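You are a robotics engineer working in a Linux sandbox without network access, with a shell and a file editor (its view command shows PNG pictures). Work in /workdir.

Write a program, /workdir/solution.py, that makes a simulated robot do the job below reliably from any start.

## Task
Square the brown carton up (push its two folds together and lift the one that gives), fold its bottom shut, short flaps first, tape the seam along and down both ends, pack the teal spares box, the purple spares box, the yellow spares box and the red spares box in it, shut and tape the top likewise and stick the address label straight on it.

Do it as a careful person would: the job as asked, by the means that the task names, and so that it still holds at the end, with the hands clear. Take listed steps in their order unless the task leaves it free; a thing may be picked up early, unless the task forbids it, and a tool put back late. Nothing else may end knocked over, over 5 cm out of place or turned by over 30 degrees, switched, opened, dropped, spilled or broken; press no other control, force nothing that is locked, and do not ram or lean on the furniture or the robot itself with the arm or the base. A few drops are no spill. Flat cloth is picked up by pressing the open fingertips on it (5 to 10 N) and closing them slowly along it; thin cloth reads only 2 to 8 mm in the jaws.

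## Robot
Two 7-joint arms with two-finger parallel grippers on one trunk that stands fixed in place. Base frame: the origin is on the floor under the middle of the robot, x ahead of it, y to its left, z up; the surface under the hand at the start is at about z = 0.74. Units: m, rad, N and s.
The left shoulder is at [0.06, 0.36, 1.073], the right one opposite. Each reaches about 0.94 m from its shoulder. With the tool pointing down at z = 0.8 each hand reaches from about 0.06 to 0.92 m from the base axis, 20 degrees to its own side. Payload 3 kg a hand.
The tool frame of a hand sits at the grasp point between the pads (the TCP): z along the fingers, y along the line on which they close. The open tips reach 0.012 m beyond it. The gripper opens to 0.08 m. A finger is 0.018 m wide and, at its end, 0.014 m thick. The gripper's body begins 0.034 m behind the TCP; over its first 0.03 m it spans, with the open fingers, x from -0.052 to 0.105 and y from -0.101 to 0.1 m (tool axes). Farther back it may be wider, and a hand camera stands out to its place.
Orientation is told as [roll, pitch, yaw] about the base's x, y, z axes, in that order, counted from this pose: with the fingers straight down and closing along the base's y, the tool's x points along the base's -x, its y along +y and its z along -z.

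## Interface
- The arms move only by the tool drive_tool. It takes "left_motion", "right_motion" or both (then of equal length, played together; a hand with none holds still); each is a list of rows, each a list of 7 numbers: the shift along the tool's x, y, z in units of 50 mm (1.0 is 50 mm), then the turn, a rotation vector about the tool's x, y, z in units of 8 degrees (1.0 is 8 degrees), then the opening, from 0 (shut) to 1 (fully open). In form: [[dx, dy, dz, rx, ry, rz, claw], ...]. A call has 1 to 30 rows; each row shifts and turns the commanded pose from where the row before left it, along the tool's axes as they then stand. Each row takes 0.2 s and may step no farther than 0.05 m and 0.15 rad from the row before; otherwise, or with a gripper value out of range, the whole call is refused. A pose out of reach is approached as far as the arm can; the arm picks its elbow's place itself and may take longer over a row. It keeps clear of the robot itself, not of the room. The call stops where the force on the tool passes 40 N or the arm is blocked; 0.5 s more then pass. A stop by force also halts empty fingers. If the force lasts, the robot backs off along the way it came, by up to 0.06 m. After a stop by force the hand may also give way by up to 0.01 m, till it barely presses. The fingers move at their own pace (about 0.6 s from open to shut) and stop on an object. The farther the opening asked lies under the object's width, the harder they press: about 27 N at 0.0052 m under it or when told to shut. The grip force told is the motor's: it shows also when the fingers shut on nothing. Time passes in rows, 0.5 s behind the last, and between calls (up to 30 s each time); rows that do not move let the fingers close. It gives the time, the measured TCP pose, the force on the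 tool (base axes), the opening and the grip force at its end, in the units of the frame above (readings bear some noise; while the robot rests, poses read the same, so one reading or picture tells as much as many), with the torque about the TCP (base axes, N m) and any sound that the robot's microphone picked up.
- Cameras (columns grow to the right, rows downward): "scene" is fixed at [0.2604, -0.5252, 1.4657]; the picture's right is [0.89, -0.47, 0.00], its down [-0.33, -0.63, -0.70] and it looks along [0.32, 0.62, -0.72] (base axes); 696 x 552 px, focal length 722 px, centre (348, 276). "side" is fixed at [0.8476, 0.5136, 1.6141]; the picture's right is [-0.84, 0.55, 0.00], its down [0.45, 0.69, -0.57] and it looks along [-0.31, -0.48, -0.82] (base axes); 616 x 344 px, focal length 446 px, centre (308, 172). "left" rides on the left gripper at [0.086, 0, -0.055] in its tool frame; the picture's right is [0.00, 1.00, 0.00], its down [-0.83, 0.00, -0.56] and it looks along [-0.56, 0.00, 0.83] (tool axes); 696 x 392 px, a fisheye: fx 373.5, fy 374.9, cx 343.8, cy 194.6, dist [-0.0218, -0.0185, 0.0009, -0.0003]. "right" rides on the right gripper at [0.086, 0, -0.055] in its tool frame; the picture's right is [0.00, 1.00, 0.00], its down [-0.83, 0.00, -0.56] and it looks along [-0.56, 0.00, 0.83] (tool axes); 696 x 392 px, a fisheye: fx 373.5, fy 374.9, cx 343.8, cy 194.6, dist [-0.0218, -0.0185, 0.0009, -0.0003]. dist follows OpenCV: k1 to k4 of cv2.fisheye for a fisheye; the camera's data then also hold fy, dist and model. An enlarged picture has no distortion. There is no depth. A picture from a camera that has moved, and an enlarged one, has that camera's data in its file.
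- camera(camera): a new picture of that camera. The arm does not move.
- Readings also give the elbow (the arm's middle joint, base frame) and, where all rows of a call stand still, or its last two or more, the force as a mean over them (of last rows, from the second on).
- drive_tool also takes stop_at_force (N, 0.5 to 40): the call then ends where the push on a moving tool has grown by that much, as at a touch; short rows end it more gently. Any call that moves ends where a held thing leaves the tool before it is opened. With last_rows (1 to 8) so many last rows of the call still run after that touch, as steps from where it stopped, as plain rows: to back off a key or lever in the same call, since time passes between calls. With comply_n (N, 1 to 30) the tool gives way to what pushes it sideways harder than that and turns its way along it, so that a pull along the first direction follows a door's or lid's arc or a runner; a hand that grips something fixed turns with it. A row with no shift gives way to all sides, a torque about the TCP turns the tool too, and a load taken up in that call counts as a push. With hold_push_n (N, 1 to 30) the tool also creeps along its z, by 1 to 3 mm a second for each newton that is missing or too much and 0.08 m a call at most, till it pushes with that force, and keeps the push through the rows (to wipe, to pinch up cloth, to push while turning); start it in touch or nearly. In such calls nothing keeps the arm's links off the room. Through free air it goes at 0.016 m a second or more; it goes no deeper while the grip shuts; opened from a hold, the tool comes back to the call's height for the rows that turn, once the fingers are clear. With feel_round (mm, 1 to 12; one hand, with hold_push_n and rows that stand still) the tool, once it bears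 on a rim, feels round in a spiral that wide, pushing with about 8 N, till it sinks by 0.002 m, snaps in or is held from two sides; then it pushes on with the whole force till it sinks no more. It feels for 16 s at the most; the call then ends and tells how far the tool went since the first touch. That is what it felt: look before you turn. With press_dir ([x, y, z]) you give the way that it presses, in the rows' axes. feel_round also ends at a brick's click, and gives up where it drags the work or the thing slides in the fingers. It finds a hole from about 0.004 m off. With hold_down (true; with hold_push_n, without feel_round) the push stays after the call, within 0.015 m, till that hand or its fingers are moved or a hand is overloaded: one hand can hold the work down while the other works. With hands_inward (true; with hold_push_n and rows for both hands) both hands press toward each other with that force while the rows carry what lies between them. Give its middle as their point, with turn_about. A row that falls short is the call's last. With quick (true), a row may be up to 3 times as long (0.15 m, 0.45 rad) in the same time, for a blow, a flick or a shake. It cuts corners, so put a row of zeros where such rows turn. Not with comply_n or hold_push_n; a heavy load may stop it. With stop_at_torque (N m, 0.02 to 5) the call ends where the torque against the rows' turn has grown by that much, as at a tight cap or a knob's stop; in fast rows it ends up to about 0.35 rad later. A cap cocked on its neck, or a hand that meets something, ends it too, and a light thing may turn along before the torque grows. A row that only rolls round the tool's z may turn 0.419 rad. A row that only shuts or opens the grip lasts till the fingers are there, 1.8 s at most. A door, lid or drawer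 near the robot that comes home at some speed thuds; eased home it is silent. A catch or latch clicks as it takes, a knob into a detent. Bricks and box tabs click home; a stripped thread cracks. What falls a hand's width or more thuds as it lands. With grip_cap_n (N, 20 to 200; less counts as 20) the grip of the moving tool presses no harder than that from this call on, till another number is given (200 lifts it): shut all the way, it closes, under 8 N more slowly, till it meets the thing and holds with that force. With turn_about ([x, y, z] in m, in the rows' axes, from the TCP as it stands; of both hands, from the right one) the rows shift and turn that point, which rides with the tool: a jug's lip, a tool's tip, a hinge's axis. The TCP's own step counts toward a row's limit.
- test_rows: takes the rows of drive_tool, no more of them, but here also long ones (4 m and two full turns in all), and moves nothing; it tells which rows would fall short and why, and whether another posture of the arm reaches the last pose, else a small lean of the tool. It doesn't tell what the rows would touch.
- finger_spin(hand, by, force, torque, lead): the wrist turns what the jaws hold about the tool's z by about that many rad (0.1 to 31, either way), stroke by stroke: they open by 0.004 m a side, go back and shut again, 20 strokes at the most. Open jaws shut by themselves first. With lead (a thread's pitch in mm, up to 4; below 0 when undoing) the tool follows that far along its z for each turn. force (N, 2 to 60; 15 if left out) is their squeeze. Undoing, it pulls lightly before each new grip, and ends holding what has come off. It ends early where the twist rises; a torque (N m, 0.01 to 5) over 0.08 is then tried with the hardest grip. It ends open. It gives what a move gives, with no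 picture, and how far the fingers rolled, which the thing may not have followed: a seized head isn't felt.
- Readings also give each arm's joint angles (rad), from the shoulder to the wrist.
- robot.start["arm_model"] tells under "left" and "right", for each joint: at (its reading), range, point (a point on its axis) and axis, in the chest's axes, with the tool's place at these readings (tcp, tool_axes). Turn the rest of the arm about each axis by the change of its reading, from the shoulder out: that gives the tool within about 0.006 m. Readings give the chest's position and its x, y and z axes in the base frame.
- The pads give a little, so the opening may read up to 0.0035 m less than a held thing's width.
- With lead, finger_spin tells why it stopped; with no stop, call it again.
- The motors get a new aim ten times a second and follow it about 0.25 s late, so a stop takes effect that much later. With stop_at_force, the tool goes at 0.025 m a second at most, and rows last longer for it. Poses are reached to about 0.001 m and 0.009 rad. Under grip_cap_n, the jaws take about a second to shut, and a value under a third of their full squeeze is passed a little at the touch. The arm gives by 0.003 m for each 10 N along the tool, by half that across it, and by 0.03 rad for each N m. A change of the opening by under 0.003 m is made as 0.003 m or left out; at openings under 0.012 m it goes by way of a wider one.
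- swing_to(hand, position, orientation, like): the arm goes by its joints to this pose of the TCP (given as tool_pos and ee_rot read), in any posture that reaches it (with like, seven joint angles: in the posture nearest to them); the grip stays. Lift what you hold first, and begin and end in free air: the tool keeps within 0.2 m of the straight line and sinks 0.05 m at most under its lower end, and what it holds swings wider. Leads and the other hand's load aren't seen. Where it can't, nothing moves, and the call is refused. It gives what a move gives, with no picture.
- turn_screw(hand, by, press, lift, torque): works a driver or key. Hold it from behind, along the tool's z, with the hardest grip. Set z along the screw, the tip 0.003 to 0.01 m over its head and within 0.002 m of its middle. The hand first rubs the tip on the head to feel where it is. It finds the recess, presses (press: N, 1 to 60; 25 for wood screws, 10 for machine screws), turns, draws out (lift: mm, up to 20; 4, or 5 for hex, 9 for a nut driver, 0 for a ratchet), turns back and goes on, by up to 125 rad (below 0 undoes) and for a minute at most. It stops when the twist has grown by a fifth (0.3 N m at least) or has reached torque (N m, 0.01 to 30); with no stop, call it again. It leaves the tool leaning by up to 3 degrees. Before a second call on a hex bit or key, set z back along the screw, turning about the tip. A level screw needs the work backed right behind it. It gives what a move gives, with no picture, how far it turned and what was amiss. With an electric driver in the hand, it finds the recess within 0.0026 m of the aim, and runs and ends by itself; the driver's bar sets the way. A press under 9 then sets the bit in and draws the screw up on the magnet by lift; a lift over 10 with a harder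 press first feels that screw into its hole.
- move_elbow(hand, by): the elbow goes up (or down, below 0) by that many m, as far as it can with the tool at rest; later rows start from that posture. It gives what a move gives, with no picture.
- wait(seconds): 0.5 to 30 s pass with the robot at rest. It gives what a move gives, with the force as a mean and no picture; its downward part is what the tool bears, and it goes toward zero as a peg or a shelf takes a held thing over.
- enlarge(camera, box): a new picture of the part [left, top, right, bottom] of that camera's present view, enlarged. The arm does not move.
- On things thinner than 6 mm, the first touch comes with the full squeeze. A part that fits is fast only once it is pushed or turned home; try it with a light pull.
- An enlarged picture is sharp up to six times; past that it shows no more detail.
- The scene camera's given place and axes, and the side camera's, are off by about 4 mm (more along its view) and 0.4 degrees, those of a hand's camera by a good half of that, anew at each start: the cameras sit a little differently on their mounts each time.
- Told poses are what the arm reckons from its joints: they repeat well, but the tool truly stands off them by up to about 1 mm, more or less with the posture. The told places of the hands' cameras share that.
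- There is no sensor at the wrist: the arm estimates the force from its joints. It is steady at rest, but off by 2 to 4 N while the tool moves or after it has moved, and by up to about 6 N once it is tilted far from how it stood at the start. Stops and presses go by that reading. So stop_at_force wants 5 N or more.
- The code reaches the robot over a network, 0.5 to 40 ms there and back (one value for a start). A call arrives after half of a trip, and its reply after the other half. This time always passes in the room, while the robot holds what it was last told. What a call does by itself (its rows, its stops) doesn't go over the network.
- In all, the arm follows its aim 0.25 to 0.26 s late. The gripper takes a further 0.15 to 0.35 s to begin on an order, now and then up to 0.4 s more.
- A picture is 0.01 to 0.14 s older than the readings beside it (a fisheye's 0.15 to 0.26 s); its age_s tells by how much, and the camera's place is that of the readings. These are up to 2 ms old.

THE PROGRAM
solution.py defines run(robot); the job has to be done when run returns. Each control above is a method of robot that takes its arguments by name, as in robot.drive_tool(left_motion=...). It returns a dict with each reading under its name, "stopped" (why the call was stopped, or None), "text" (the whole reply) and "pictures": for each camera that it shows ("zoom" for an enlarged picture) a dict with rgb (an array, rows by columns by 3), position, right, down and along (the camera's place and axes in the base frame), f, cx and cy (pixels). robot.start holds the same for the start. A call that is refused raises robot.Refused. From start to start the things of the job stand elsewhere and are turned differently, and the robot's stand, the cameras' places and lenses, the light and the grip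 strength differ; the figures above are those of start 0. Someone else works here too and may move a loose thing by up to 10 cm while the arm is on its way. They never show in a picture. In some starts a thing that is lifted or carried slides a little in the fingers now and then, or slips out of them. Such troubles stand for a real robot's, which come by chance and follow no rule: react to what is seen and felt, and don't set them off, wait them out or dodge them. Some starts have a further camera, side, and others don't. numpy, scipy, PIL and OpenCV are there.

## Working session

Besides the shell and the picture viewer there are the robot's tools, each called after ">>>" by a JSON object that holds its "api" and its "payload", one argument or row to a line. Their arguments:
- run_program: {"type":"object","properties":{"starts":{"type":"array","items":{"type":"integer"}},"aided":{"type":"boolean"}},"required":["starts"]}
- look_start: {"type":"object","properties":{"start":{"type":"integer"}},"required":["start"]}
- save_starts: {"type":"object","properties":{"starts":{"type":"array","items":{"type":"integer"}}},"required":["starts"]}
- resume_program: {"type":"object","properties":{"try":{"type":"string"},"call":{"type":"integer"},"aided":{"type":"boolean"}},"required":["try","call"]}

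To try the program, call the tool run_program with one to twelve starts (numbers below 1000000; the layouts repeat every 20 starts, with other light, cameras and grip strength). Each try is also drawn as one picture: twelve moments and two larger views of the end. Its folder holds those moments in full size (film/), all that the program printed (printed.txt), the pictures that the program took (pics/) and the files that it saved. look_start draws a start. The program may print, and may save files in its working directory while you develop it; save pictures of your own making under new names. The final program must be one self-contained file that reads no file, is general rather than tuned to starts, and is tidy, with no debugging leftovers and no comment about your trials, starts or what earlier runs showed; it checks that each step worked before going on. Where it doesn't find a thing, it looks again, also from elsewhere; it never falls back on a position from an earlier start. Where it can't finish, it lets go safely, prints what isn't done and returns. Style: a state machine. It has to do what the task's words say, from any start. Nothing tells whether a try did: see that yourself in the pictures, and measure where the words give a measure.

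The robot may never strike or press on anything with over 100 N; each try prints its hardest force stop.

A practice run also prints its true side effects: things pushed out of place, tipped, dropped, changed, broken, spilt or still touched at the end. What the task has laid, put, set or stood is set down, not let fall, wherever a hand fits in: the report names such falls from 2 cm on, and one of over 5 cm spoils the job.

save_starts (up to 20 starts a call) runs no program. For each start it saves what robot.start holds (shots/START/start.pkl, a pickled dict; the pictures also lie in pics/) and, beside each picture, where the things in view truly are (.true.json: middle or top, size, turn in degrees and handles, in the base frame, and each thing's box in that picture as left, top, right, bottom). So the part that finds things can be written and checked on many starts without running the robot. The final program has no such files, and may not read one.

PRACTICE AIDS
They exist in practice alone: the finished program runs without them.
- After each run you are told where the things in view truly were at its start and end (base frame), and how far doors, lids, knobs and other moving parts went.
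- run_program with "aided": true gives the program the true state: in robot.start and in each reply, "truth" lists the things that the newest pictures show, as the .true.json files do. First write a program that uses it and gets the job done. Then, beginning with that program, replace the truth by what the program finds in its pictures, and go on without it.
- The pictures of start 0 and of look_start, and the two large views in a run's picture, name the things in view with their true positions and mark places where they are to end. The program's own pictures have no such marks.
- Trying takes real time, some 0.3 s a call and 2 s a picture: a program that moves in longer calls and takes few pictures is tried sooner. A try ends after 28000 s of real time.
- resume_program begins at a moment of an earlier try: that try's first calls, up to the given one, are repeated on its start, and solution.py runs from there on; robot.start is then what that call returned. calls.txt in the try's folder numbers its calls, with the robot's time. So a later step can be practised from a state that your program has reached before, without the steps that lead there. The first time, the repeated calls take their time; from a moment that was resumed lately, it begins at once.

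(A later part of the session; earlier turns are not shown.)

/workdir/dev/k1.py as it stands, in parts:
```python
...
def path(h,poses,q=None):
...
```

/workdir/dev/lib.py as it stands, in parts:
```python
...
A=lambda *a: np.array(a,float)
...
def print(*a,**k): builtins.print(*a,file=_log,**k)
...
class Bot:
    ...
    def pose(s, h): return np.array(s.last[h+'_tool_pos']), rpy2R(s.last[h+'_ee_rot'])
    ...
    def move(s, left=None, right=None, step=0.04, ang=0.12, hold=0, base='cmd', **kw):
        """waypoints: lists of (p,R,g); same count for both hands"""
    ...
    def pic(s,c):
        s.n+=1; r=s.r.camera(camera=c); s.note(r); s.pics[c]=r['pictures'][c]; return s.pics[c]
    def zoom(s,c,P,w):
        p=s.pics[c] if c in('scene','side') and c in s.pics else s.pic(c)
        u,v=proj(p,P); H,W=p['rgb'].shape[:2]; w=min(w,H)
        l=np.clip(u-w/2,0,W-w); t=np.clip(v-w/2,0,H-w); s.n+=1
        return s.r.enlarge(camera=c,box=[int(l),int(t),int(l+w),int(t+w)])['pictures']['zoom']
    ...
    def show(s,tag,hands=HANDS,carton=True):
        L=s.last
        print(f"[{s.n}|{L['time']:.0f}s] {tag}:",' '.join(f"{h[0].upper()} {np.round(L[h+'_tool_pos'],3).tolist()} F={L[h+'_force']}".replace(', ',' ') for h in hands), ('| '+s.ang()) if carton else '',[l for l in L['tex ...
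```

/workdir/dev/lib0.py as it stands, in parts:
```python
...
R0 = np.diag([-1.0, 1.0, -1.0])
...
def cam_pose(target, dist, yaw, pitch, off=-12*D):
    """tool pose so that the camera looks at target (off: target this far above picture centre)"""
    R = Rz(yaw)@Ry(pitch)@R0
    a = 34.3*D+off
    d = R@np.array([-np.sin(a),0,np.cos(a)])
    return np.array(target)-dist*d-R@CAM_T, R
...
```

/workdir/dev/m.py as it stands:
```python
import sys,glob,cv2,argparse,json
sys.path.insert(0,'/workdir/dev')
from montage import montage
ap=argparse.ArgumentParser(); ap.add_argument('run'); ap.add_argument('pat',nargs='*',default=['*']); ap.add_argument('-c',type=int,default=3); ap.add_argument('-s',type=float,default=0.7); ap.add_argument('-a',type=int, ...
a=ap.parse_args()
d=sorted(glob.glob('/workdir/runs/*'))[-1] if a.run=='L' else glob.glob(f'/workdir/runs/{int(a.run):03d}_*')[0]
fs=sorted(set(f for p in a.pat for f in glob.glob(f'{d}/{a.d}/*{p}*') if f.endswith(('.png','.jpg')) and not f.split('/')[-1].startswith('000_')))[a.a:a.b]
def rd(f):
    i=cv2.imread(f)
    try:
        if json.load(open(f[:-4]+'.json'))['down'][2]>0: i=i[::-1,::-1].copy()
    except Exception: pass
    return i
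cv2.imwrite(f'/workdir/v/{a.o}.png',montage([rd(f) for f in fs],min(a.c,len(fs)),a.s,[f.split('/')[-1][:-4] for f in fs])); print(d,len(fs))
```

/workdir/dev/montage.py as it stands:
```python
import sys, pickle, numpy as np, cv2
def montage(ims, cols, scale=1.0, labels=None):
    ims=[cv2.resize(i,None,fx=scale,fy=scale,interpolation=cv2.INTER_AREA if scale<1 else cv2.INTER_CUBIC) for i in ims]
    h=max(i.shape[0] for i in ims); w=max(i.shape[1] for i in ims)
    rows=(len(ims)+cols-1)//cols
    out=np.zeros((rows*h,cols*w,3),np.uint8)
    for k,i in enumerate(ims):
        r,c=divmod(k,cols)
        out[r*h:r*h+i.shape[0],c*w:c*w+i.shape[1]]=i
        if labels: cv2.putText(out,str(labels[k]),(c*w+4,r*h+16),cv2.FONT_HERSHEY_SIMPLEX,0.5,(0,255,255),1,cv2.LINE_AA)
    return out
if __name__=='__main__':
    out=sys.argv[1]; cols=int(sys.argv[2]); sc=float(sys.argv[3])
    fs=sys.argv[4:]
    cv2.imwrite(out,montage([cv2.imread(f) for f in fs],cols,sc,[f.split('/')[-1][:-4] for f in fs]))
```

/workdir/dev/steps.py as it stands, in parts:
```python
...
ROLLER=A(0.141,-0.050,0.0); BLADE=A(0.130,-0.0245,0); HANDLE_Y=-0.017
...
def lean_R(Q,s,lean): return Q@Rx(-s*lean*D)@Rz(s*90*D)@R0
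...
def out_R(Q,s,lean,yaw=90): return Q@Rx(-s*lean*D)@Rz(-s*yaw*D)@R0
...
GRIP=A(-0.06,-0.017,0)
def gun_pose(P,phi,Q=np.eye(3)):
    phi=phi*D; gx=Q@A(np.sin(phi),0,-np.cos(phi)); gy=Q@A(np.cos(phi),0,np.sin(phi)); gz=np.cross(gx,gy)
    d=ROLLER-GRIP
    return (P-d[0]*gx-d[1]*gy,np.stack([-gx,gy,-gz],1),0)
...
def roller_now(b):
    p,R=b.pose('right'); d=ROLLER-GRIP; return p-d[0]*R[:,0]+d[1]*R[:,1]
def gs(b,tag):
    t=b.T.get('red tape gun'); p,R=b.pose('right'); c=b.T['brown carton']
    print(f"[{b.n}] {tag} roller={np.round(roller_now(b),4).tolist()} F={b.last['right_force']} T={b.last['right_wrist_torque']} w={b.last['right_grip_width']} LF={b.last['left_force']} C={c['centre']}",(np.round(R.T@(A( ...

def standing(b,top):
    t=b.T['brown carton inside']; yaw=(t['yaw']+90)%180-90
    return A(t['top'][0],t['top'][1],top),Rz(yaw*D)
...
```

View /workdir/v/m.png

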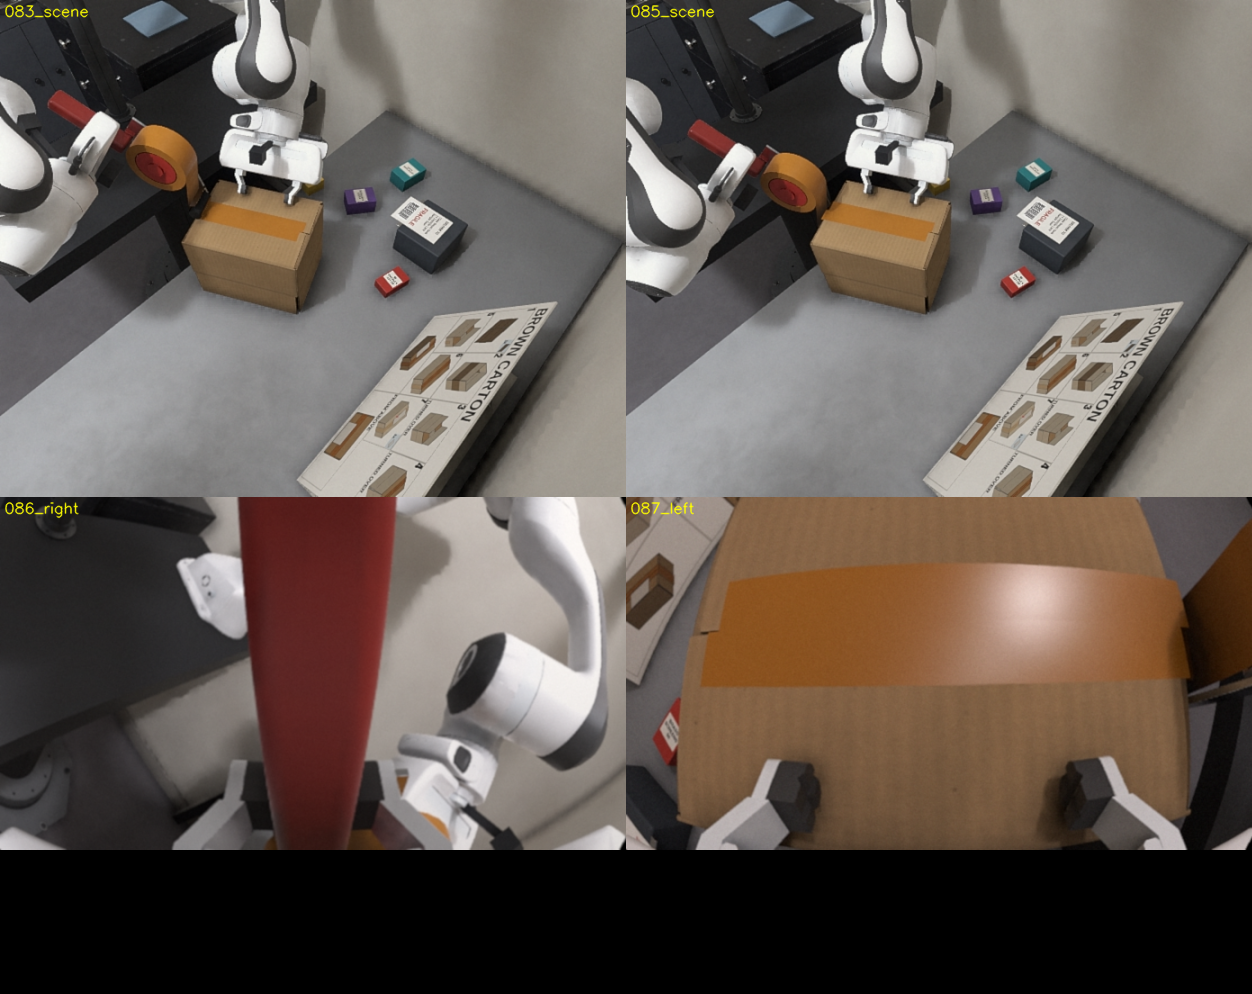

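```bash
cd /workdir; dev/L 38 | cut -c1-220 | tail -8; dev/L 39 | cut -c1-220; python3 dev/m.py 39 -c 3 -s 0.55 -a -6
```

```text
   call 8 l p=[0.49 -0.06 1.04] el=[0.14 0.3 1.38] q=[0.3 0.1 0.4 2.2 0.1 0.6 0.8] r p=[0.55 -0.47 1.07] el=[0.1 -0.37 1.4] q=[-0.1 -0.1 -0.1 2.2 -0.0 1.0 -0.4]
   call 9 l p=[0.49 -0.08 0.94] el=[0.2 0.25 1.35] q=[0.5 0.3 0.4 2.1 -0.4 0.7 1.1] r p=[0.55 -0.47 1.07] el=[0.1 -0.37 1.4] q=[-0.1 -0.1 -0.1 2.2 -0.0 1.0 -0.4]
[9|220s] hold: L [0.487 -0.081 0.938] F=[-1.0 -0.5 10.7] R [0.548 -0.468 1.069] F=[0.8 -0.2 -4.9] | rw=89.6 lw=89.6 bw=90.4 lb=90.2 rb=89.7 fb=89.6 bb=89.3 lt? rt=0.7 ft? bt? C=[0.517, 0.002, 0.871] yaw 180.0 tilt 90 
   call 10 l p=[0.49 -0.08 0.94] el=[0.2 0.25 1.35] q=[0.5 0.3 0.4 2.1 -0.4 0.7 1.1] r p=[0.69 -0.3 1.08] el=[0.28 -0.42 1.3] q=[-0.2 0.5 -0.0 1.7 1.4 1.8 0.9]
[10|225s] gun: L [0.487 -0.081 0.938] F=[-1.3 -0.5 10.2] R [0.694 -0.299 1.08] F=[2.6 1.2 -2.5] | rw=89.5 lw=89.5 bw=90.5 lb=90.2 rb=89.7 fb=90 bb=89.7 lt? rt=0.7 ft? bt? C=[0.517, 0.002, 0.871] yaw 180.0 tilt 90 
   call 12 l p=[0.49 -0.08 0.94] el=[0.2 0.26 1.35] q=[0.5 0.3 0.4 2.1 -0.4 0.7 1.1] r p=[0.7 -0.08 1.08] el=[0.29 -0.34 1.31] q=[0.0 0.5 0.1 1.7 1.6 1.4 0.9]
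[12|226s] gun: L [0.487 -0.081 0.938] F=[-1.0 -1.4 9.6] R [0.703 -0.079 1.08] F=[2.2 0.5 -4.0] | rw? lw=89.5 bw=90.5 lb=90.2 rb=89.7 fb=90 bb=89.8 lt? rt? ft=0.7 bt=1 C=[0.517, 0.002, 0.871] yaw 180.0 tilt 90 
gun c=[-60.  18.  -0.] F=[ 2.2  0.5 -4. ] T=[0.27, 0.21, -0.04]
== /workdir/runs/039_start19
[1]  roller=[0.6509, -0.0804, 0.8685] F=[2.5, 1.8, -2.8] T=[0.16, 0.13, 0.11] w=0.0218 LF=[-0.9, -0.8, 9.7] C=[0.517, 0.002, 0.871] [-60.0, 18.0, 0.0] 
[2] d0.002 roller=[0.645, -0.0811, 0.8683] F=[3.3, 2.9, -3.7] T=[0.24, 0.14, 0.16] w=0.0218 LF=[-0.7, -0.8, 9.5] C=[0.517, 0.002, 0.871] [-59.0, 17.0, -0.0] 
[3] d-0.002 roller=[0.6423, -0.0801, 0.8686] F=[4.0, 0.8, -2.6] T=[0.15, -0.26, 0.04] w=0.0218 LF=[-1.0, -0.8, 9.5] C=[0.517, 0.002, 0.871] [-60.0, 18.0, -0.0] 
[4] d-0.005 roller=[0.6411, -0.08, 0.8681] F=[6.6, 0.9, -2.7] T=[0.24, -0.52, 0.03] w=0.0218 LF=[-1.2, -0.7, 9.7] C=[0.517, 0.002, 0.871] [-59.0, 18.0, 0.0] 
[5] d-0.008 roller=[0.6405, -0.0802, 0.8674] F=[7.8, 0.9, -3.9] T=[0.42, -0.81, 0.03] w=0.0218 LF=[-2.1, -0.3, 9.8] C=[0.517, 0.002, 0.871] [-59.0, 18.0, 0.0] 
[8] up roller=[0.6399, -0.0807, 0.884] F=[7.8, 1.4, -3.5] T=[0.32, -0.79, -0.04] w=0.022 LF=[-2.6, -0.4, 10.0] C=[0.517, 0.002, 0.871] [-60.0, 17.0, -0.0] ['heard: rip']
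[9] up roller=[0.6395, -0.0805, 0.904] F=[6.8, 0.6, -4.2] T=[0.29, -0.51, -0.15] w=0.022 LF=[-2.6, -0.4, 9.9] C=[0.517, 0.002, 0.871] [-59.0, 18.0, -1.0] ['heard: rip']
[10] up roller=[0.6394, -0.0811, 0.9201] F=[6.0, 0.6, -3.2] T=[0.28, -0.59, 0.01] w=0.022 LF=[-2.7, -0.3, 10.0] C=[0.516, 0.002, 0.871] [-59.0, 18.0, 0.0] ['heard: rip']
[12] a30 roller=[0.6358, -0.0804, 0.9271] F=[4.9, 0.9, -2.1] T=[0.25, -0.2, 0.08] w=0.022 LF=[-2.5, -0.4, 9.9] C=[0.516, 0.002, 0.871] [-59.0, 18.0, 0.0] 
[13] a60 roller=[0.6328, -0.0802, 0.9303] F=[2.1, 1.1, -3.4] T=[0.16, 0.09, 0.03] w=0.0218 LF=[-2.4, -0.5, 9.9] C=[0.516, 0.002, 0.871] [-60.0, 18.0, 0.0] 
[14] a90 roller=[0.6289, -0.0801, 0.934] F=[2.4, 1.3, -2.1] T=[0.12, 0.08, -0.03] w=0.0218 LF=[-2.3, -0.6, 9.5] C=[0.516, 0.002, 0.871] [-60.0, 17.0, -0.0] 
[15] top roller=[0.6065, -0.0799, 0.9358] F=[3.0, 0.8, 2.8] T=[0.18, 0.49, -0.09] w=0.0218 LF=[-1.8, -1.1, 9.0] C=[0.517, 0.002, 0.871] [-60.0, 17.0, -0.0] ['heard: rip, rip']
[16] top roller=[0.5853, -0.0795, 0.9357] F=[3.2, 2.0, 4.1] T=[0.14, 0.56, 0.0] w=0.0218 LF=[-1.7, -1.1, 9.0] C=[0.517, 0.002, 0.871] [-59.0, 17.0, -1.0] ['heard: rip']
/workdir/runs/039_start19 6
```

View /workdir/v/m.png

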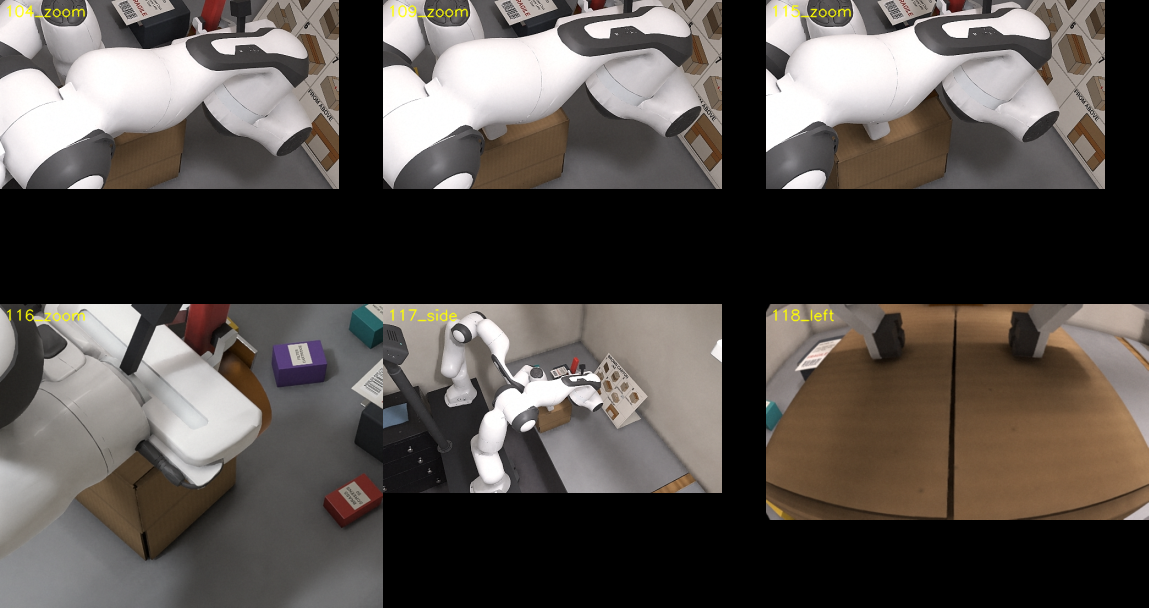

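```bash
cd /workdir; tail -5 runs/048_start19/calls.txt | cut -c1-120; cat >> dev/steps.py <<'EOF'
def gun_pose_blade(Pb,phi,Q):
    d=BLADE-ROLLER; a=phi*D
    return gun_pose(Pb-Q@A(d[0]*np.sin(a)+d[1]*np.cos(a),0,-d[0]*np.cos(a)+d[1]*np.sin(a)),phi,Q)
EOF
cat > dev/exp.py <<'EOF'
from steps import *
def main(b):
    top=0.9235
    C,Q=A(0.532,-0.089,top),Rz(27*D); r=0.0125; hw=0.1138
    W=lambda x,y,z: C+Q@A(x,y,z)
    Rl=lean_R(Q,1,48); b.cmd['left']=(W(0,0.06,-0.003)-Rl@A(-0.009,0,0.012),Rl); b.grip['right']=0
    b.cmd['right']=gun_pose(W(-hw-r+0.005,0,-0.055),52,Q)[:2]
    b.go('left',b.cmd['left'][0]+A(0,0,-0.004),hold=2); b.show('left harder')
    def go(pts,tag,step=0.008): b.move(right=[gun_pose(W(x,0,z),phi,Q) for x,z,phi in pts],step=step,ang=0.06,hold=2); gs(b,tag)
    go([(-hw-r+0.011,-0.055,52)],'press')
    go([(-hw-r+0.011,-0.07,52)],'lower')
    for phi in (48,44,41): go([(-hw-r+0.011,-0.07,phi)],phi)
    for phi in (38,35,32,29):
        b.move(right=[gun_pose_blade(W(-hw+0.011,0,-0.07+0.025),phi,Q)],step=0.004,ang=0.03,hold=2); gs(b,phi)
    b.pic('scene'); b.pic('left')
    go([(-hw-r-0.01,-0.07,29)],'off'); go([(-hw-r-0.04,-0.05,29)],'off'); b.pic('scene'); b.pic('side');b.pic('left')
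EOF
```

```text
63 227.8 s camera
64 230.7 s drive_tool
65 230.7 s camera
66 230.8 s camera
67 230.8 s camera
```

>>> {"api": "resume_program", "payload": {
  "try": "048_start19",
  "call": 64,
  "aided": true
}}

```text
start 19: the program ran to its end; ended at 248 s after 17 calls; force stops 0; side effects: spares front bottom is still touched; sc gun is still touched; picture: runs/049_start19/film.png
truly, at the start (base frame, m): brown carton middle [0.573, -0.035, 0.742], turned -90.0 degrees; teal spares box middle [0.604, 0.352, 0.76], turned 169.0 degrees; brown carton inside top [0.528, -0.035, 0.823], turned -90.0 degrees; purple spares box middle [0.569, 0.201, 0.761], turned 141.0 degrees; yellow spares box middle [0.436, 0.169, 0.756], turned 78.0 degrees; red spares box middle [0.763, 0.076, 0.752], turned 166.0 degrees; address label middle [0.73, 0.215, 0.815], turned -90.0 degrees; brown carton back wall middle [0.573, -0.195, 0.751], turned to 178.0 degrees (shut 90.0, open 0.0); brown carton back top flap middle [0.664, -0.195, 0.751], turned to 0.0 degrees (shut 90.0, open 0.0); brown carton back bottom flap middle [0.482, -0.195, 0.751], turned to 0.0 degrees (shut 90.0, open 0.0); brown carton front top flap middle [0.664, -0.035, 0.742], turned to 0.0 degrees (shut 90.0, open 0.0); brown carton left wall middle [0.573, -0.005, 0.748], turned to 2.0 degrees (shut 90.0, open 0.0); brown carton left top flap middle [0.66, -0.005, 0.748], turned to 0.0 degrees (shut 90.0, open 0.0); red tape gun middle [0.604, -0.441, 0.769], turned 10.0 degrees; brown carton front bottom flap middle [0.482, -0.035, 0.742], turned to 0.0 degrees (shut 90.0, open 0.0); brown carton left bottom flap middle [0.486, -0.005, 0.748], turned to 0.0 degrees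 (shut 90.0, open 0.0)
truly, at the end (base frame, m): brown carton middle [0.507, -0.011, 0.871], turned -150.0 degrees; teal spares box middle [0.604, 0.352, 0.76], turned 169.0 degrees; brown carton inside top [0.548, -0.081, 0.916], turned -150.0 degrees; purple spares box middle [0.569, 0.201, 0.761], turned 141.0 degrees; yellow spares box middle [0.436, 0.169, 0.756], turned 78.0 degrees; red spares box middle [0.763, 0.076, 0.752], turned 166.0 degrees; address label middle [0.73, 0.215, 0.815], turned -90.0 degrees; brown carton front bottom flap middle [0.528, -0.046, 0.922], turned to 90.3 degrees (shut 90.0, open 0.0); red tape gun middle [0.36, -0.176, 1.022], turned 28.0 degrees; brown carton right bottom flap middle [0.485, -0.12, 0.918], turned to 90.0 degrees (shut 90.0, open 0.0); brown carton left bottom flap middle [0.606, -0.046, 0.918], turned to 90.0 degrees (shut 90.0, open 0.0); brown carton back bottom flap middle [0.564, -0.12, 0.922], turned to 90.1 degrees (shut 90.0, open 0.0); brown carton right wall middle [0.449, -0.139, 0.871], turned to 87.8 degrees (shut 90.0, open 0.0); brown carton left wall middle [0.642, -0.026, 0.871], turned to 87.8 degrees (shut 90.0, open 0.0); brown carton back wall middle [0.584, -0.155, 0.871], turned to 92.2 degrees (shut 90.0, open 0.0); brown carton left top flap middle [0.642, -0.027, 0.784], turned to 0.0 degrees (shut 90.0, open 0.0)
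truly, parts that move: brown carton back wall turns from 90 (shut) to 0 (open) degrees: 178 at the start, 92.2 to 178 on the way, 92.2 at the end; brown carton back top flap turns from 90 (shut) to 0 (open) degrees: 0 at the start, 0 to 0 on the way, 0 at the end; brown carton back bottom flap turns from 90 (shut) to 0 (open) degrees: 0 at the start, 0 to 90.3 on the way, 90.1 at the end; brown carton front top flap turns from 90 (shut) to 0 (open) degrees: 0 at the start, 0 to 0 on the way, 0 at the end; brown carton left wall turns from 90 (shut) to 0 (open) degrees: 2 at the start, 2 to 87.8 on the way, 87.8 at the end; brown carton left top flap turns from 90 (shut) to 0 (open) degrees: 0 at the start, 0 to 0 on the way, 0 at the end; brown carton front bottom flap turns from 90 (shut) to 0 (open) degrees: 0 at the start, 0 to 90.3 on the way, 90.3 at the end; brown carton left bottom flap turns from 90 (shut) to 0 (open) degrees: 0 at the start, 0 to 90 on the way, 90 at the end
```

```bash
cd /workdir; dev/L | cut -c1-200; python3 dev/m.py L -c 3 -s 0.65
```

```text
== /workdir/runs/049_start19
[1|232s] left harder: L [0.504 -0.034 0.939] F=[0.4 -0.4 14.8] R [0.3 -0.206 1.02] F=[0.2 1.3 -2.1] | rw=87.7 lw=87.7 bw=92.3 lb=90 rb=90 fb=90.3 bb=90.3 lt? rt=0 ft? bt? C=[0.498, -0.015, 0.871] yaw 
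[2] press roller=[0.4234, -0.1431, 0.8654] F=[-3.7, -1.4, -3.0] T=[-0.41, 0.97, -0.07] w=0.0221 LF=[0.4, -0.4, 14.8] C=[0.499, -0.015, 0.871] [-59.0, 16.0, 1.0] 
[3] lower roller=[0.4237, -0.1429, 0.8508] F=[-3.4, 0.4, -2.0] T=[-0.39, 0.96, 0.04] w=0.0221 LF=[0.3, -0.4, 14.8] C=[0.499, -0.014, 0.871] [-60.0, 17.0, 1.0] 
[4] 48 roller=[0.4242, -0.1428, 0.8518] F=[-2.0, 0.9, -3.2] T=[-0.33, 1.04, -0.08] w=0.0221 LF=[0.4, -0.4, 14.9] C=[0.499, -0.014, 0.871] [-60.0, 16.0, 1.0] 
[5] 44 roller=[0.4261, -0.1439, 0.854] F=[-3.8, -1.0, -1.6] T=[-0.23, 0.65, -0.15] w=0.0221 LF=[0.6, -0.6, 15.0] C=[0.5, -0.014, 0.871] [-60.0, 16.0, 1.0] 
[6] 41 roller=[0.4253, -0.1434, 0.854] F=[-4.0, -0.8, -1.1] T=[-0.18, 0.63, -0.03] w=0.0221 LF=[0.5, -0.5, 15.0] C=[0.502, -0.013, 0.871] [-60.0, 16.0, 1.0] 
[7] 38 roller=[0.4247, -0.1423, 0.855] F=[-4.9, -1.6, 0.3] T=[-0.28, 0.58, 0.06] w=0.0221 LF=[0.6, -1.1, 15.7] C=[0.503, -0.013, 0.871] [-60.0, 16.0, 0.0] 
[8] 35 roller=[0.4222, -0.1436, 0.8555] F=[-4.8, -2.9, 0.6] T=[-0.31, 0.62, -0.13] w=0.0221 LF=[0.8, -1.0, 15.6] C=[0.504, -0.012, 0.871] [-60.0, 16.0, 1.0] 
[9] 32 roller=[0.4212, -0.1436, 0.8567] F=[-3.8, -2.1, 0.7] T=[-0.4, 0.58, -0.02] w=0.0221 LF=[0.8, -1.0, 15.6] C=[0.506, -0.011, 0.871] [-60.0, 17.0, 1.0] 
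[10] 29 roller=[0.4195, -0.1445, 0.8578] F=[-6.0, -3.1, 3.3] T=[-0.28, 0.58, -0.11] w=0.0221 LF=[0.9, -0.9, 15.6] C=[0.507, -0.011, 0.871] [-60.0, 16.0, 1.0] 
[13] off roller=[0.41, -0.15, 0.855] F=[1.7, 2.0, -3.1] T=[-0.08, 0.28, 0.05] w=0.0221 LF=[0.9, -0.9, 15.9] C=[0.507, -0.011, 0.871] [-60.0, 16.0, 0.0] 
[14] off roller=[0.3825, -0.164, 0.8748] F=[1.5, 2.1, -3.2] T=[0.03, 0.25, -0.03] w=0.0221 LF=[0.6, -0.9, 16.1] C=[0.507, -0.011, 0.871] [-60.0, 16.0, 1.0] 
/workdir/runs/049_start19 5
```

View /workdir/v/m.png

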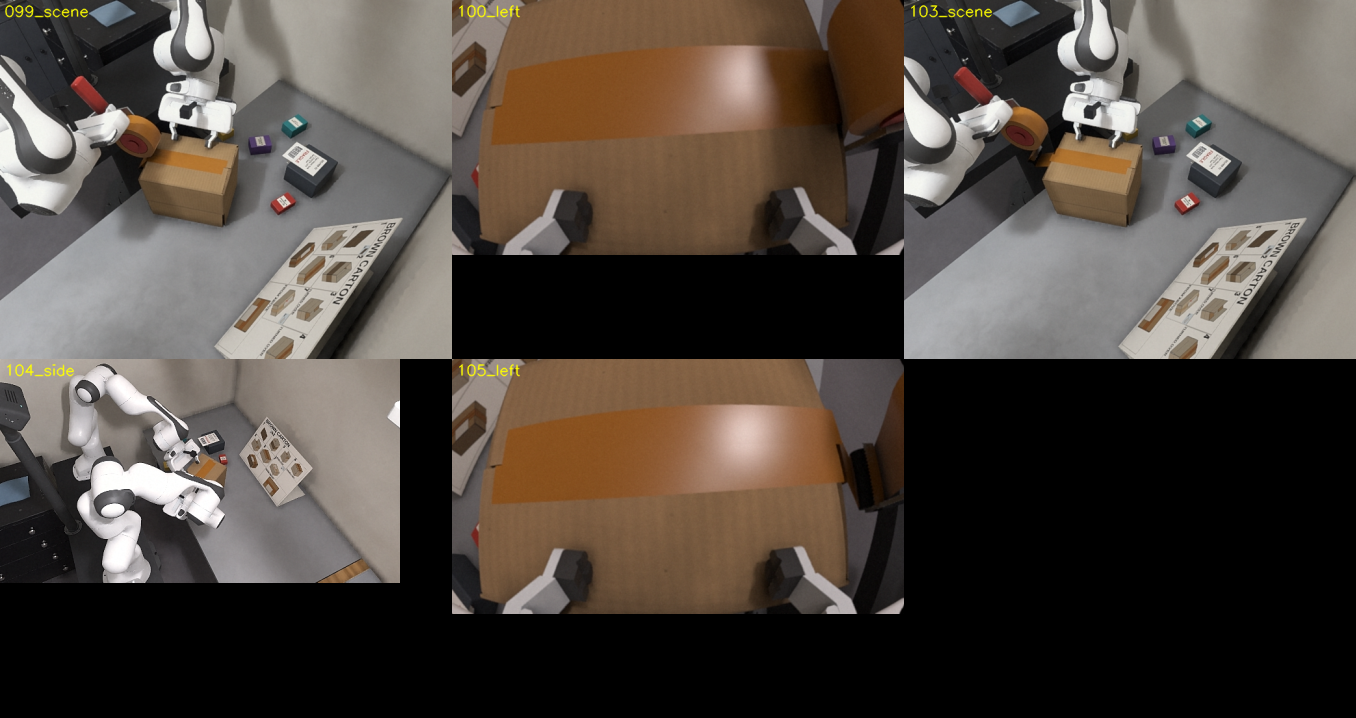

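```bash
cd /workdir; tail -1 runs/049_start19/calls.txt | cut -c1-120; cat >> dev/steps.py <<'EOF'
def inspect(b,C,Q,ends=(-1,1)):
    """left camera on both end walls; C: middle of the top"""
    W=lambda x,y,z: C+Q@A(x,y,z); yaw=np.arctan2(Q[1,0],Q[0,0])
    b.go('left',b.cmd['left'][0]+A(0,0,0.1)); b.go('left',W(0,0.1,0.15),Q@R0)
    for e in ends:
        if e>0: p,R=cam_pose(W(0.114,0,-0.03),0.22,yaw+(-150)*D,15*D,0)
        else: p,R=cam_pose(W(-0.114,0,-0.03),0.22,yaw-20*D,5*D,0)
        if e<0: p,R=cam_pose(W(-0.114,0,-0.03),0.22,yaw-20*D,5*D,0)
        b.move(left=[(W(0,0.05,0.2),R),(A(p[0],p[1],C[2]+0.15),),(p,R)]); b.zoom('left',W(e*0.114,0,-0.03),300)
        b.go('left',A(p[0],p[1],C[2]+0.15))
EOF
python3 - <<'EOF'
import sys; sys.path.insert(0,'/workdir/dev')
from lib import *
for yaw in (0,180):
  for pitch in (0,-15,15):
    p,R=cam_pose(A(0,0,0),0.22,yaw*D,pitch*D,0); print(yaw,pitch,p,R@A(-np.sin(34.3*D),0,np.cos(34.3*D)))
EOF
```

```text
81 248.1 s camera
0 0 [-0.038   0.      0.1267] [ 0.5635  0.     -0.8261]
0 -15 [-0.0695  0.      0.1126] [ 0.7581  0.     -0.6521]
0 15 [-0.0039  0.      0.1323] [ 0.3305  0.     -0.9438]
180 0 [ 0.038  -0.      0.1267] [-0.5635  0.     -0.8261]
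180 -15 [ 0.0695 -0.      0.1126] [-0.7581  0.     -0.6521]
180 15 [ 0.0039 -0.      0.1323] [-0.3305  0.     -0.9438]
```

```bash
cd /workdir; python3 - <<'EOF'
s=open('dev/steps.py').read(); i=s.index('def inspect')
s=s[:i]+'''def inspect(b,C,Q,ends=(-1,1),h='left'):
    W=lambda x,y,z: C+Q@A(x,y,z); yaw=np.arctan2(Q[1,0],Q[0,0]); sg=1 if h=='left' else -1
    b.go(h,b.cmd[h][0]+A(0,0,0.1)); b.go(h,W(0,sg*0.1,0.15),Q@R0)
    for e in ends:
        p,R=cam_pose(W(e*0.114,0,-0.03),0.22,yaw+sg*(-160 if e>0 else -20)*D,-12*D,0)
        b.move(**{h:[(W(0,sg*0.05,0.15),Q@Rz(-sg*(90 if e>0 else 20)*D)@R0),(A(p[0],p[1],C[2]+0.13),R),(p,R)]},hold=1); b.pic(h)
        b.go(h,A(p[0],p[1],C[2]+0.13))
    b.move(**{h:[(W(0,sg*0.05,0.15),Q@Rz(-sg*90*D)@R0),(W(0,sg*0.2,0.15),Q@R0)]})
'''
open('dev/steps.py','w').write(s)
EOF
cat > dev/exp.py <<'EOF'
from steps import *
def main(b):
    b.grip['right']=0
    b.go('right',b.cmd['right'][0]+A(0,0,0.08)); b.go('right',A(0.45,-0.4,1.1),Rz(10*D)@R0)
    b.pic('scene'); b.zoom('scene',A(0.449,-0.139,0.89),150)
    inspect(b,A(0.548,-0.081,0.9235),Rz(30*D))
EOF
```

```text
(no output)
```

>>> {"api": "resume_program", "payload": {
  "try": "049_start19",
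  "call": 81,
  "aided": true
}}

```text
start 19: the program ran to its end; ended at 273 s after 13 calls; force stops 0; side effects: sc gun is still touched; picture: runs/050_start19/film.png
truly, at the start (base frame, m): brown carton middle [0.573, -0.035, 0.742], turned -90.0 degrees; teal spares box middle [0.604, 0.352, 0.76], turned 169.0 degrees; brown carton inside top [0.528, -0.035, 0.823], turned -90.0 degrees; purple spares box middle [0.569, 0.201, 0.761], turned 141.0 degrees; yellow spares box middle [0.436, 0.169, 0.756], turned 78.0 degrees; red spares box middle [0.763, 0.076, 0.752], turned 166.0 degrees; address label middle [0.73, 0.215, 0.815], turned -90.0 degrees; brown carton back wall middle [0.573, -0.195, 0.751], turned to 178.0 degrees (shut 90.0, open 0.0); brown carton back top flap middle [0.664, -0.195, 0.751], turned to 0.0 degrees (shut 90.0, open 0.0); brown carton back bottom flap middle [0.482, -0.195, 0.751], turned to 0.0 degrees (shut 90.0, open 0.0); brown carton front top flap middle [0.664, -0.035, 0.742], turned to 0.0 degrees (shut 90.0, open 0.0); brown carton left wall middle [0.573, -0.005, 0.748], turned to 2.0 degrees (shut 90.0, open 0.0); brown carton left top flap middle [0.66, -0.005, 0.748], turned to 0.0 degrees (shut 90.0, open 0.0); red tape gun middle [0.604, -0.441, 0.769], turned 10.0 degrees; brown carton front bottom flap middle [0.482, -0.035, 0.742], turned to 0.0 degrees (shut 90.0, open 0.0); brown carton left bottom flap middle [0.486, -0.005, 0.748], turned to 0.0 degrees (shut 90.0, open 0.0)
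truly, at the end (base frame, m): brown carton middle [0.507, -0.011, 0.871], turned -150.0 degrees; teal spares box middle [0.604, 0.352, 0.76], turned 169.0 degrees; brown carton inside top [0.548, -0.081, 0.916], turned -150.0 degrees; purple spares box middle [0.569, 0.201, 0.761], turned 141.0 degrees; yellow spares box middle [0.436, 0.169, 0.756], turned 78.0 degrees; red spares box middle [0.763, 0.076, 0.752], turned 166.0 degrees; address label middle [0.73, 0.215, 0.815], turned -90.0 degrees; red tape gun middle [0.505, -0.372, 1.099], turned 10.0 degrees; brown carton front bottom flap middle [0.528, -0.046, 0.922], turned to 90.3 degrees (shut 90.0, open 0.0); brown carton left bottom flap middle [0.607, -0.046, 0.918], turned to 90.0 degrees (shut 90.0, open 0.0); brown carton right bottom flap middle [0.485, -0.12, 0.918], turned to 90.0 degrees (shut 90.0, open 0.0); brown carton back bottom flap middle [0.564, -0.12, 0.922], turned to 90.1 degrees (shut 90.0, open 0.0); brown carton left wall middle [0.642, -0.027, 0.871], turned to 87.8 degrees (shut 90.0, open 0.0); brown carton right wall middle [0.449, -0.139, 0.871], turned to 87.8 degrees (shut 90.0, open 0.0); brown carton front top flap middle [0.507, -0.011, 0.78], turned to 0.8 degrees (shut 90.0, open 0.0); brown carton back wall middle [0.584, -0.155, 0.871], turned to 92.2 degrees (shut 90.0, open 0.0)
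truly, parts that move: brown carton back wall turns from 90 (shut) to 0 (open) degrees: 178 at the start, 92.2 to 178 on the way, 92.2 at the end; brown carton back top flap turns from 90 (shut) to 0 (open) degrees: 0 at the start, 0 to 0.4 on the way, 0.4 at the end; brown carton back bottom flap turns from 90 (shut) to 0 (open) degrees: 0 at the start, 0 to 90.3 on the way, 90.1 at the end; brown carton front top flap turns from 90 (shut) to 0 (open) degrees: 0 at the start, 0 to 0.8 on the way, 0.8 at the end; brown carton left wall turns from 90 (shut) to 0 (open) degrees: 2 at the start, 2 to 87.8 on the way, 87.8 at the end; brown carton left top flap turns from 90 (shut) to 0 (open) degrees: 0 at the start, 0 to 0 on the way, 0 at the end; brown carton front bottom flap turns from 90 (shut) to 0 (open) degrees: 0 at the start, 0 to 90.3 on the way, 90.3 at the end; brown carton left bottom flap turns from 90 (shut) to 0 (open) degrees: 0 at the start, 0 to 90 on the way, 90 at the end
```

```bash
cd /workdir; dev/L | cut -c1-200; python3 dev/m.py L -c 2 -s 0.8
```

```text
== /workdir/runs/050_start19
  off left 0.008 0.01 []
/workdir/runs/050_start19 5
```

View /workdir/v/m.png

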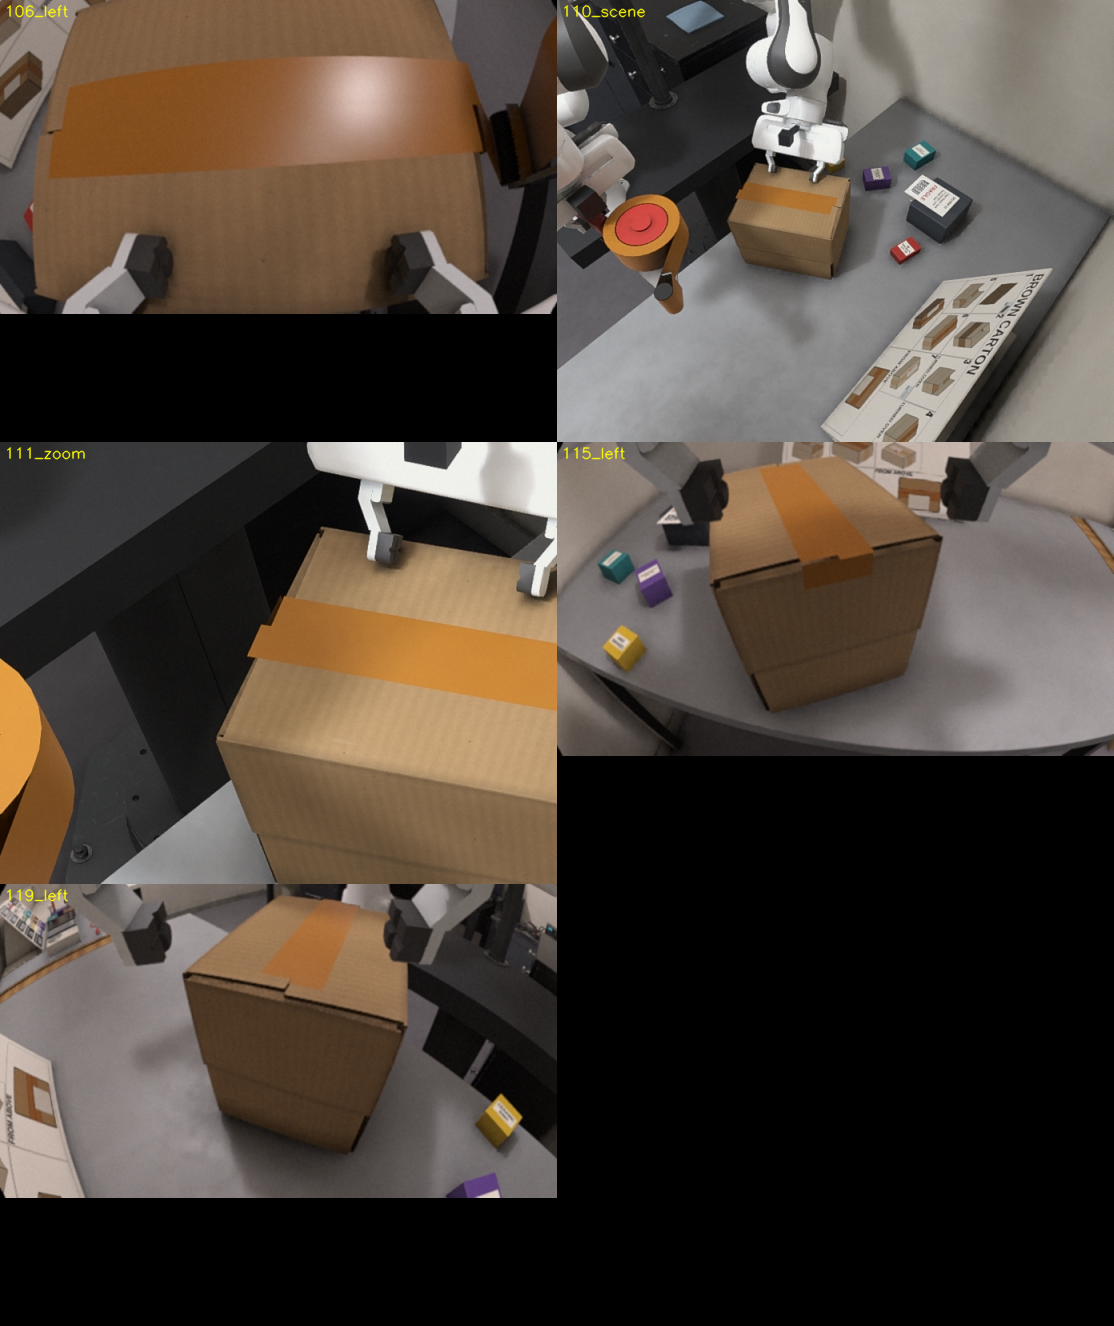

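```bash
cd /workdir; cat >> dev/steps.py <<'EOF'
def roller_push(b,n,T0):
    """push on the roller along n, from the change of wrist torque"""
    p,R=b.pose('right'); a=np.cross(roller_now(b)-p,n); return (A(*b.last['right_wrist_torque'])-T0)@a/(a@a)
def tape2(b,C,Q,PH=62,FAR=-8):
    r=0.0125; hw=0.1138; W=lambda x,y,z: C+Q@A(x,y,z); X=Q@A(1,0,0)
    R=Q@Ry(-10*D)@R0
    b.move(left=[(W(-0.03,0,0.004),R,0.7)],step=0.004,hold=2); b.show('hold')
    def go(pts,tag,step=0.008): b.move(right=[gun_pose(W(x,0,z),phi,Q) for x,z,phi in pts],step=step,ang=0.06,hold=2); gs(b,tag)
    b.move(right=[gun_pose(W(0.06,-0.18,0.04),10,Q),gun_pose(W(0.15,-0.05,0.03),0,Q),gun_pose(W(0.15,0,-0.03),FAR,Q)])
    zs=-0.06; go([(hw+r+0.006,zs,FAR)],'before'); T0=A(*b.last['right_wrist_torque']); d=0.008
    for i in range(4):
        go([(hw+r-d,zs,FAR)],'far',0.004); f=roller_push(b,X,T0); print('   push',d,f)
        if f>5.5: break
        d+=min(0.004,(6.5-f)/600)
    arc=lambda a,d: (np.cos(a*D)*(r-d),np.sin(a*D)*(r-d))
    go([(hw+r-d,-0.03,FAR)],'up'); print('   push',roller_push(b,X,T0))
    go([(hw+r-d,-0.002,FAR)]+[(hw+arc(a,e)[0],arc(a,e)[1],FAR) for a,e in((30,d*0.8),(60,d*0.5),(90,0.003))]+[(0.07,r-0.003,FAR)],'over')
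    Rl=out_R(Q,1,27)
    b.move(left=[(W(-0.05,0,0.05),),(W(-0.04,0.12,0.08),),(W(0,0.1,0.05),Rl,1.0)]); b.move(left=[(W(0,0.06,-0.010)-Rl@A(0.009,0,0.012),)],step=0.01,hold=2); b.show('left on')
    go([(0,r-0.003,15),(-0.06,r-0.003,42),(-hw,r-0.003,PH)],'top'); e=0.009
    go([(-hw+arc(a,e)[0],arc(a,e)[1],PH) for a,e in((120,0.004),(150,0.007),(180,e))]+[(-hw-r+e,-0.03,PH)],'down')
    go([(-hw-r+e,-0.06,PH)],'down')
    for phi in (50,44,40,36): go([(-hw-r+e-0.002,-0.06,phi)],phi)
    go([(-hw-r-0.02,-0.06,36),(-hw-r-0.04,-0.04,36)],'off')
    b.go('right',b.cmd['right'][0]+A(0,0,0.1))
def gun_back(b,p,R):
    b.move(right=[(A(0.45,-0.35,1.08),R),(p+A(0,0,0.2),),(p+A(0,0,0.02),)]); b.move(right=[(p+A(0,0,0.001),)],step=0.005,hold=2); gs(b,'down')
    b.move(right=[(None,None,0.8)],hold=3); b.move(right=[(p+A(0,0,0.25),)])
EOF
cat > dev/exp.py <<'EOF'
from steps import *
def main(b):
    C,Q=standing(b,0.9235); b.grip['right']=0
    tape2(b,C,Q)
    G=A(0.604,-0.441,0.769); Qg=Rz(10*D); gun_back(b,G+Qg@GRIP,Qg@R0)
    C,Q=standing(b,0.9235); inspect(b,C,Q)
EOF
```

```text
(no output)
```

>>> {"api": "resume_program", "payload": {
  "try": "047_start19",
  "call": 55,
  "aided": true
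}}

```text
start 19: the program ran to its end; ended at 279 s after 32 calls; force stops 0; side effects: none; picture: runs/051_start19/film.png
truly, at the start (base frame, m): brown carton middle [0.573, -0.035, 0.742], turned -90.0 degrees; teal spares box middle [0.604, 0.352, 0.76], turned 169.0 degrees; brown carton inside top [0.528, -0.035, 0.823], turned -90.0 degrees; purple spares box middle [0.569, 0.201, 0.761], turned 141.0 degrees; yellow spares box middle [0.436, 0.169, 0.756], turned 78.0 degrees; red spares box middle [0.763, 0.076, 0.752], turned 166.0 degrees; address label middle [0.73, 0.215, 0.815], turned -90.0 degrees; brown carton back wall middle [0.573, -0.195, 0.751], turned to 178.0 degrees (shut 90.0, open 0.0); brown carton back top flap middle [0.664, -0.195, 0.751], turned to 0.0 degrees (shut 90.0, open 0.0); brown carton back bottom flap middle [0.482, -0.195, 0.751], turned to 0.0 degrees (shut 90.0, open 0.0); brown carton front top flap middle [0.664, -0.035, 0.742], turned to 0.0 degrees (shut 90.0, open 0.0); brown carton left wall middle [0.573, -0.005, 0.748], turned to 2.0 degrees (shut 90.0, open 0.0); brown carton left top flap middle [0.66, -0.005, 0.748], turned to 0.0 degrees (shut 90.0, open 0.0); red tape gun middle [0.604, -0.441, 0.769], turned 10.0 degrees; brown carton front bottom flap middle [0.482, -0.035, 0.742], turned to 0.0 degrees (shut 90.0, open 0.0); brown carton left bottom flap middle [0.486, -0.005, 0.748], turned to 0.0 degrees (shut 90.0, open 0.0)
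truly, at the end (base frame, m): brown carton middle [0.501, -0.025, 0.871], turned -153.0 degrees; teal spares box middle [0.604, 0.352, 0.76], turned 169.0 degrees; brown carton inside top [0.538, -0.098, 0.916], turned -153.0 degrees; purple spares box middle [0.569, 0.201, 0.761], turned 141.0 degrees; yellow spares box middle [0.436, 0.169, 0.756], turned 78.0 degrees; red spares box middle [0.763, 0.076, 0.752], turned 166.0 degrees; address label middle [0.73, 0.215, 0.815], turned -90.0 degrees; brown carton front bottom flap middle [0.52, -0.061, 0.922], turned to 90.3 degrees (shut 90.0, open 0.0); brown carton left bottom flap middle [0.598, -0.065, 0.918], turned to 90.0 degrees (shut 90.0, open 0.0); brown carton right bottom flap middle [0.473, -0.133, 0.918], turned to 90.0 degrees (shut 90.0, open 0.0); red tape gun middle [0.606, -0.439, 0.769], turned 10.0 degrees; brown carton back bottom flap middle [0.552, -0.137, 0.922], turned to 89.9 degrees (shut 90.0, open 0.0); brown carton left wall middle [0.635, -0.048, 0.871], turned to 87.8 degrees (shut 90.0, open 0.0); brown carton right wall middle [0.436, -0.15, 0.871], turned to 87.8 degrees (shut 90.0, open 0.0); brown carton front top flap middle [0.501, -0.025, 0.78], turned to -1.0 degrees (shut 90.0, open 0.0); brown carton back wall middle [0.57, -0.173, 0.871], turned to 92.2 degrees (shut 90.0, open 0.0)
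truly, parts that move: brown carton back wall turns from 90 (shut) to 0 (open) degrees: 178 at the start, 92.2 to 178 on the way, 92.2 at the end; brown carton back top flap turns from 90 (shut) to 0 (open) degrees: 0 at the start, 0 to 1.3 on the way, 1.3 at the end; brown carton back bottom flap turns from 90 (shut) to 0 (open) degrees: 0 at the start, 0 to 90.3 on the way, 89.9 at the end; brown carton front top flap turns from 90 (shut) to 0 (open) degrees: 0 at the start, -1 to 0 on the way, -1 at the end; brown carton left wall turns from 90 (shut) to 0 (open) degrees: 2 at the start, 2 to 87.8 on the way, 87.8 at the end; brown carton left top flap turns from 90 (shut) to 0 (open) degrees: 0 at the start, 0 to 0 on the way, 0 at the end; brown carton front bottom flap turns from 90 (shut) to 0 (open) degrees: 0 at the start, 0 to 90.3 on the way, 90.3 at the end; brown carton left bottom flap turns from 90 (shut) to 0 (open) degrees: 0 at the start, 0 to 90 on the way, 90 at the end
```

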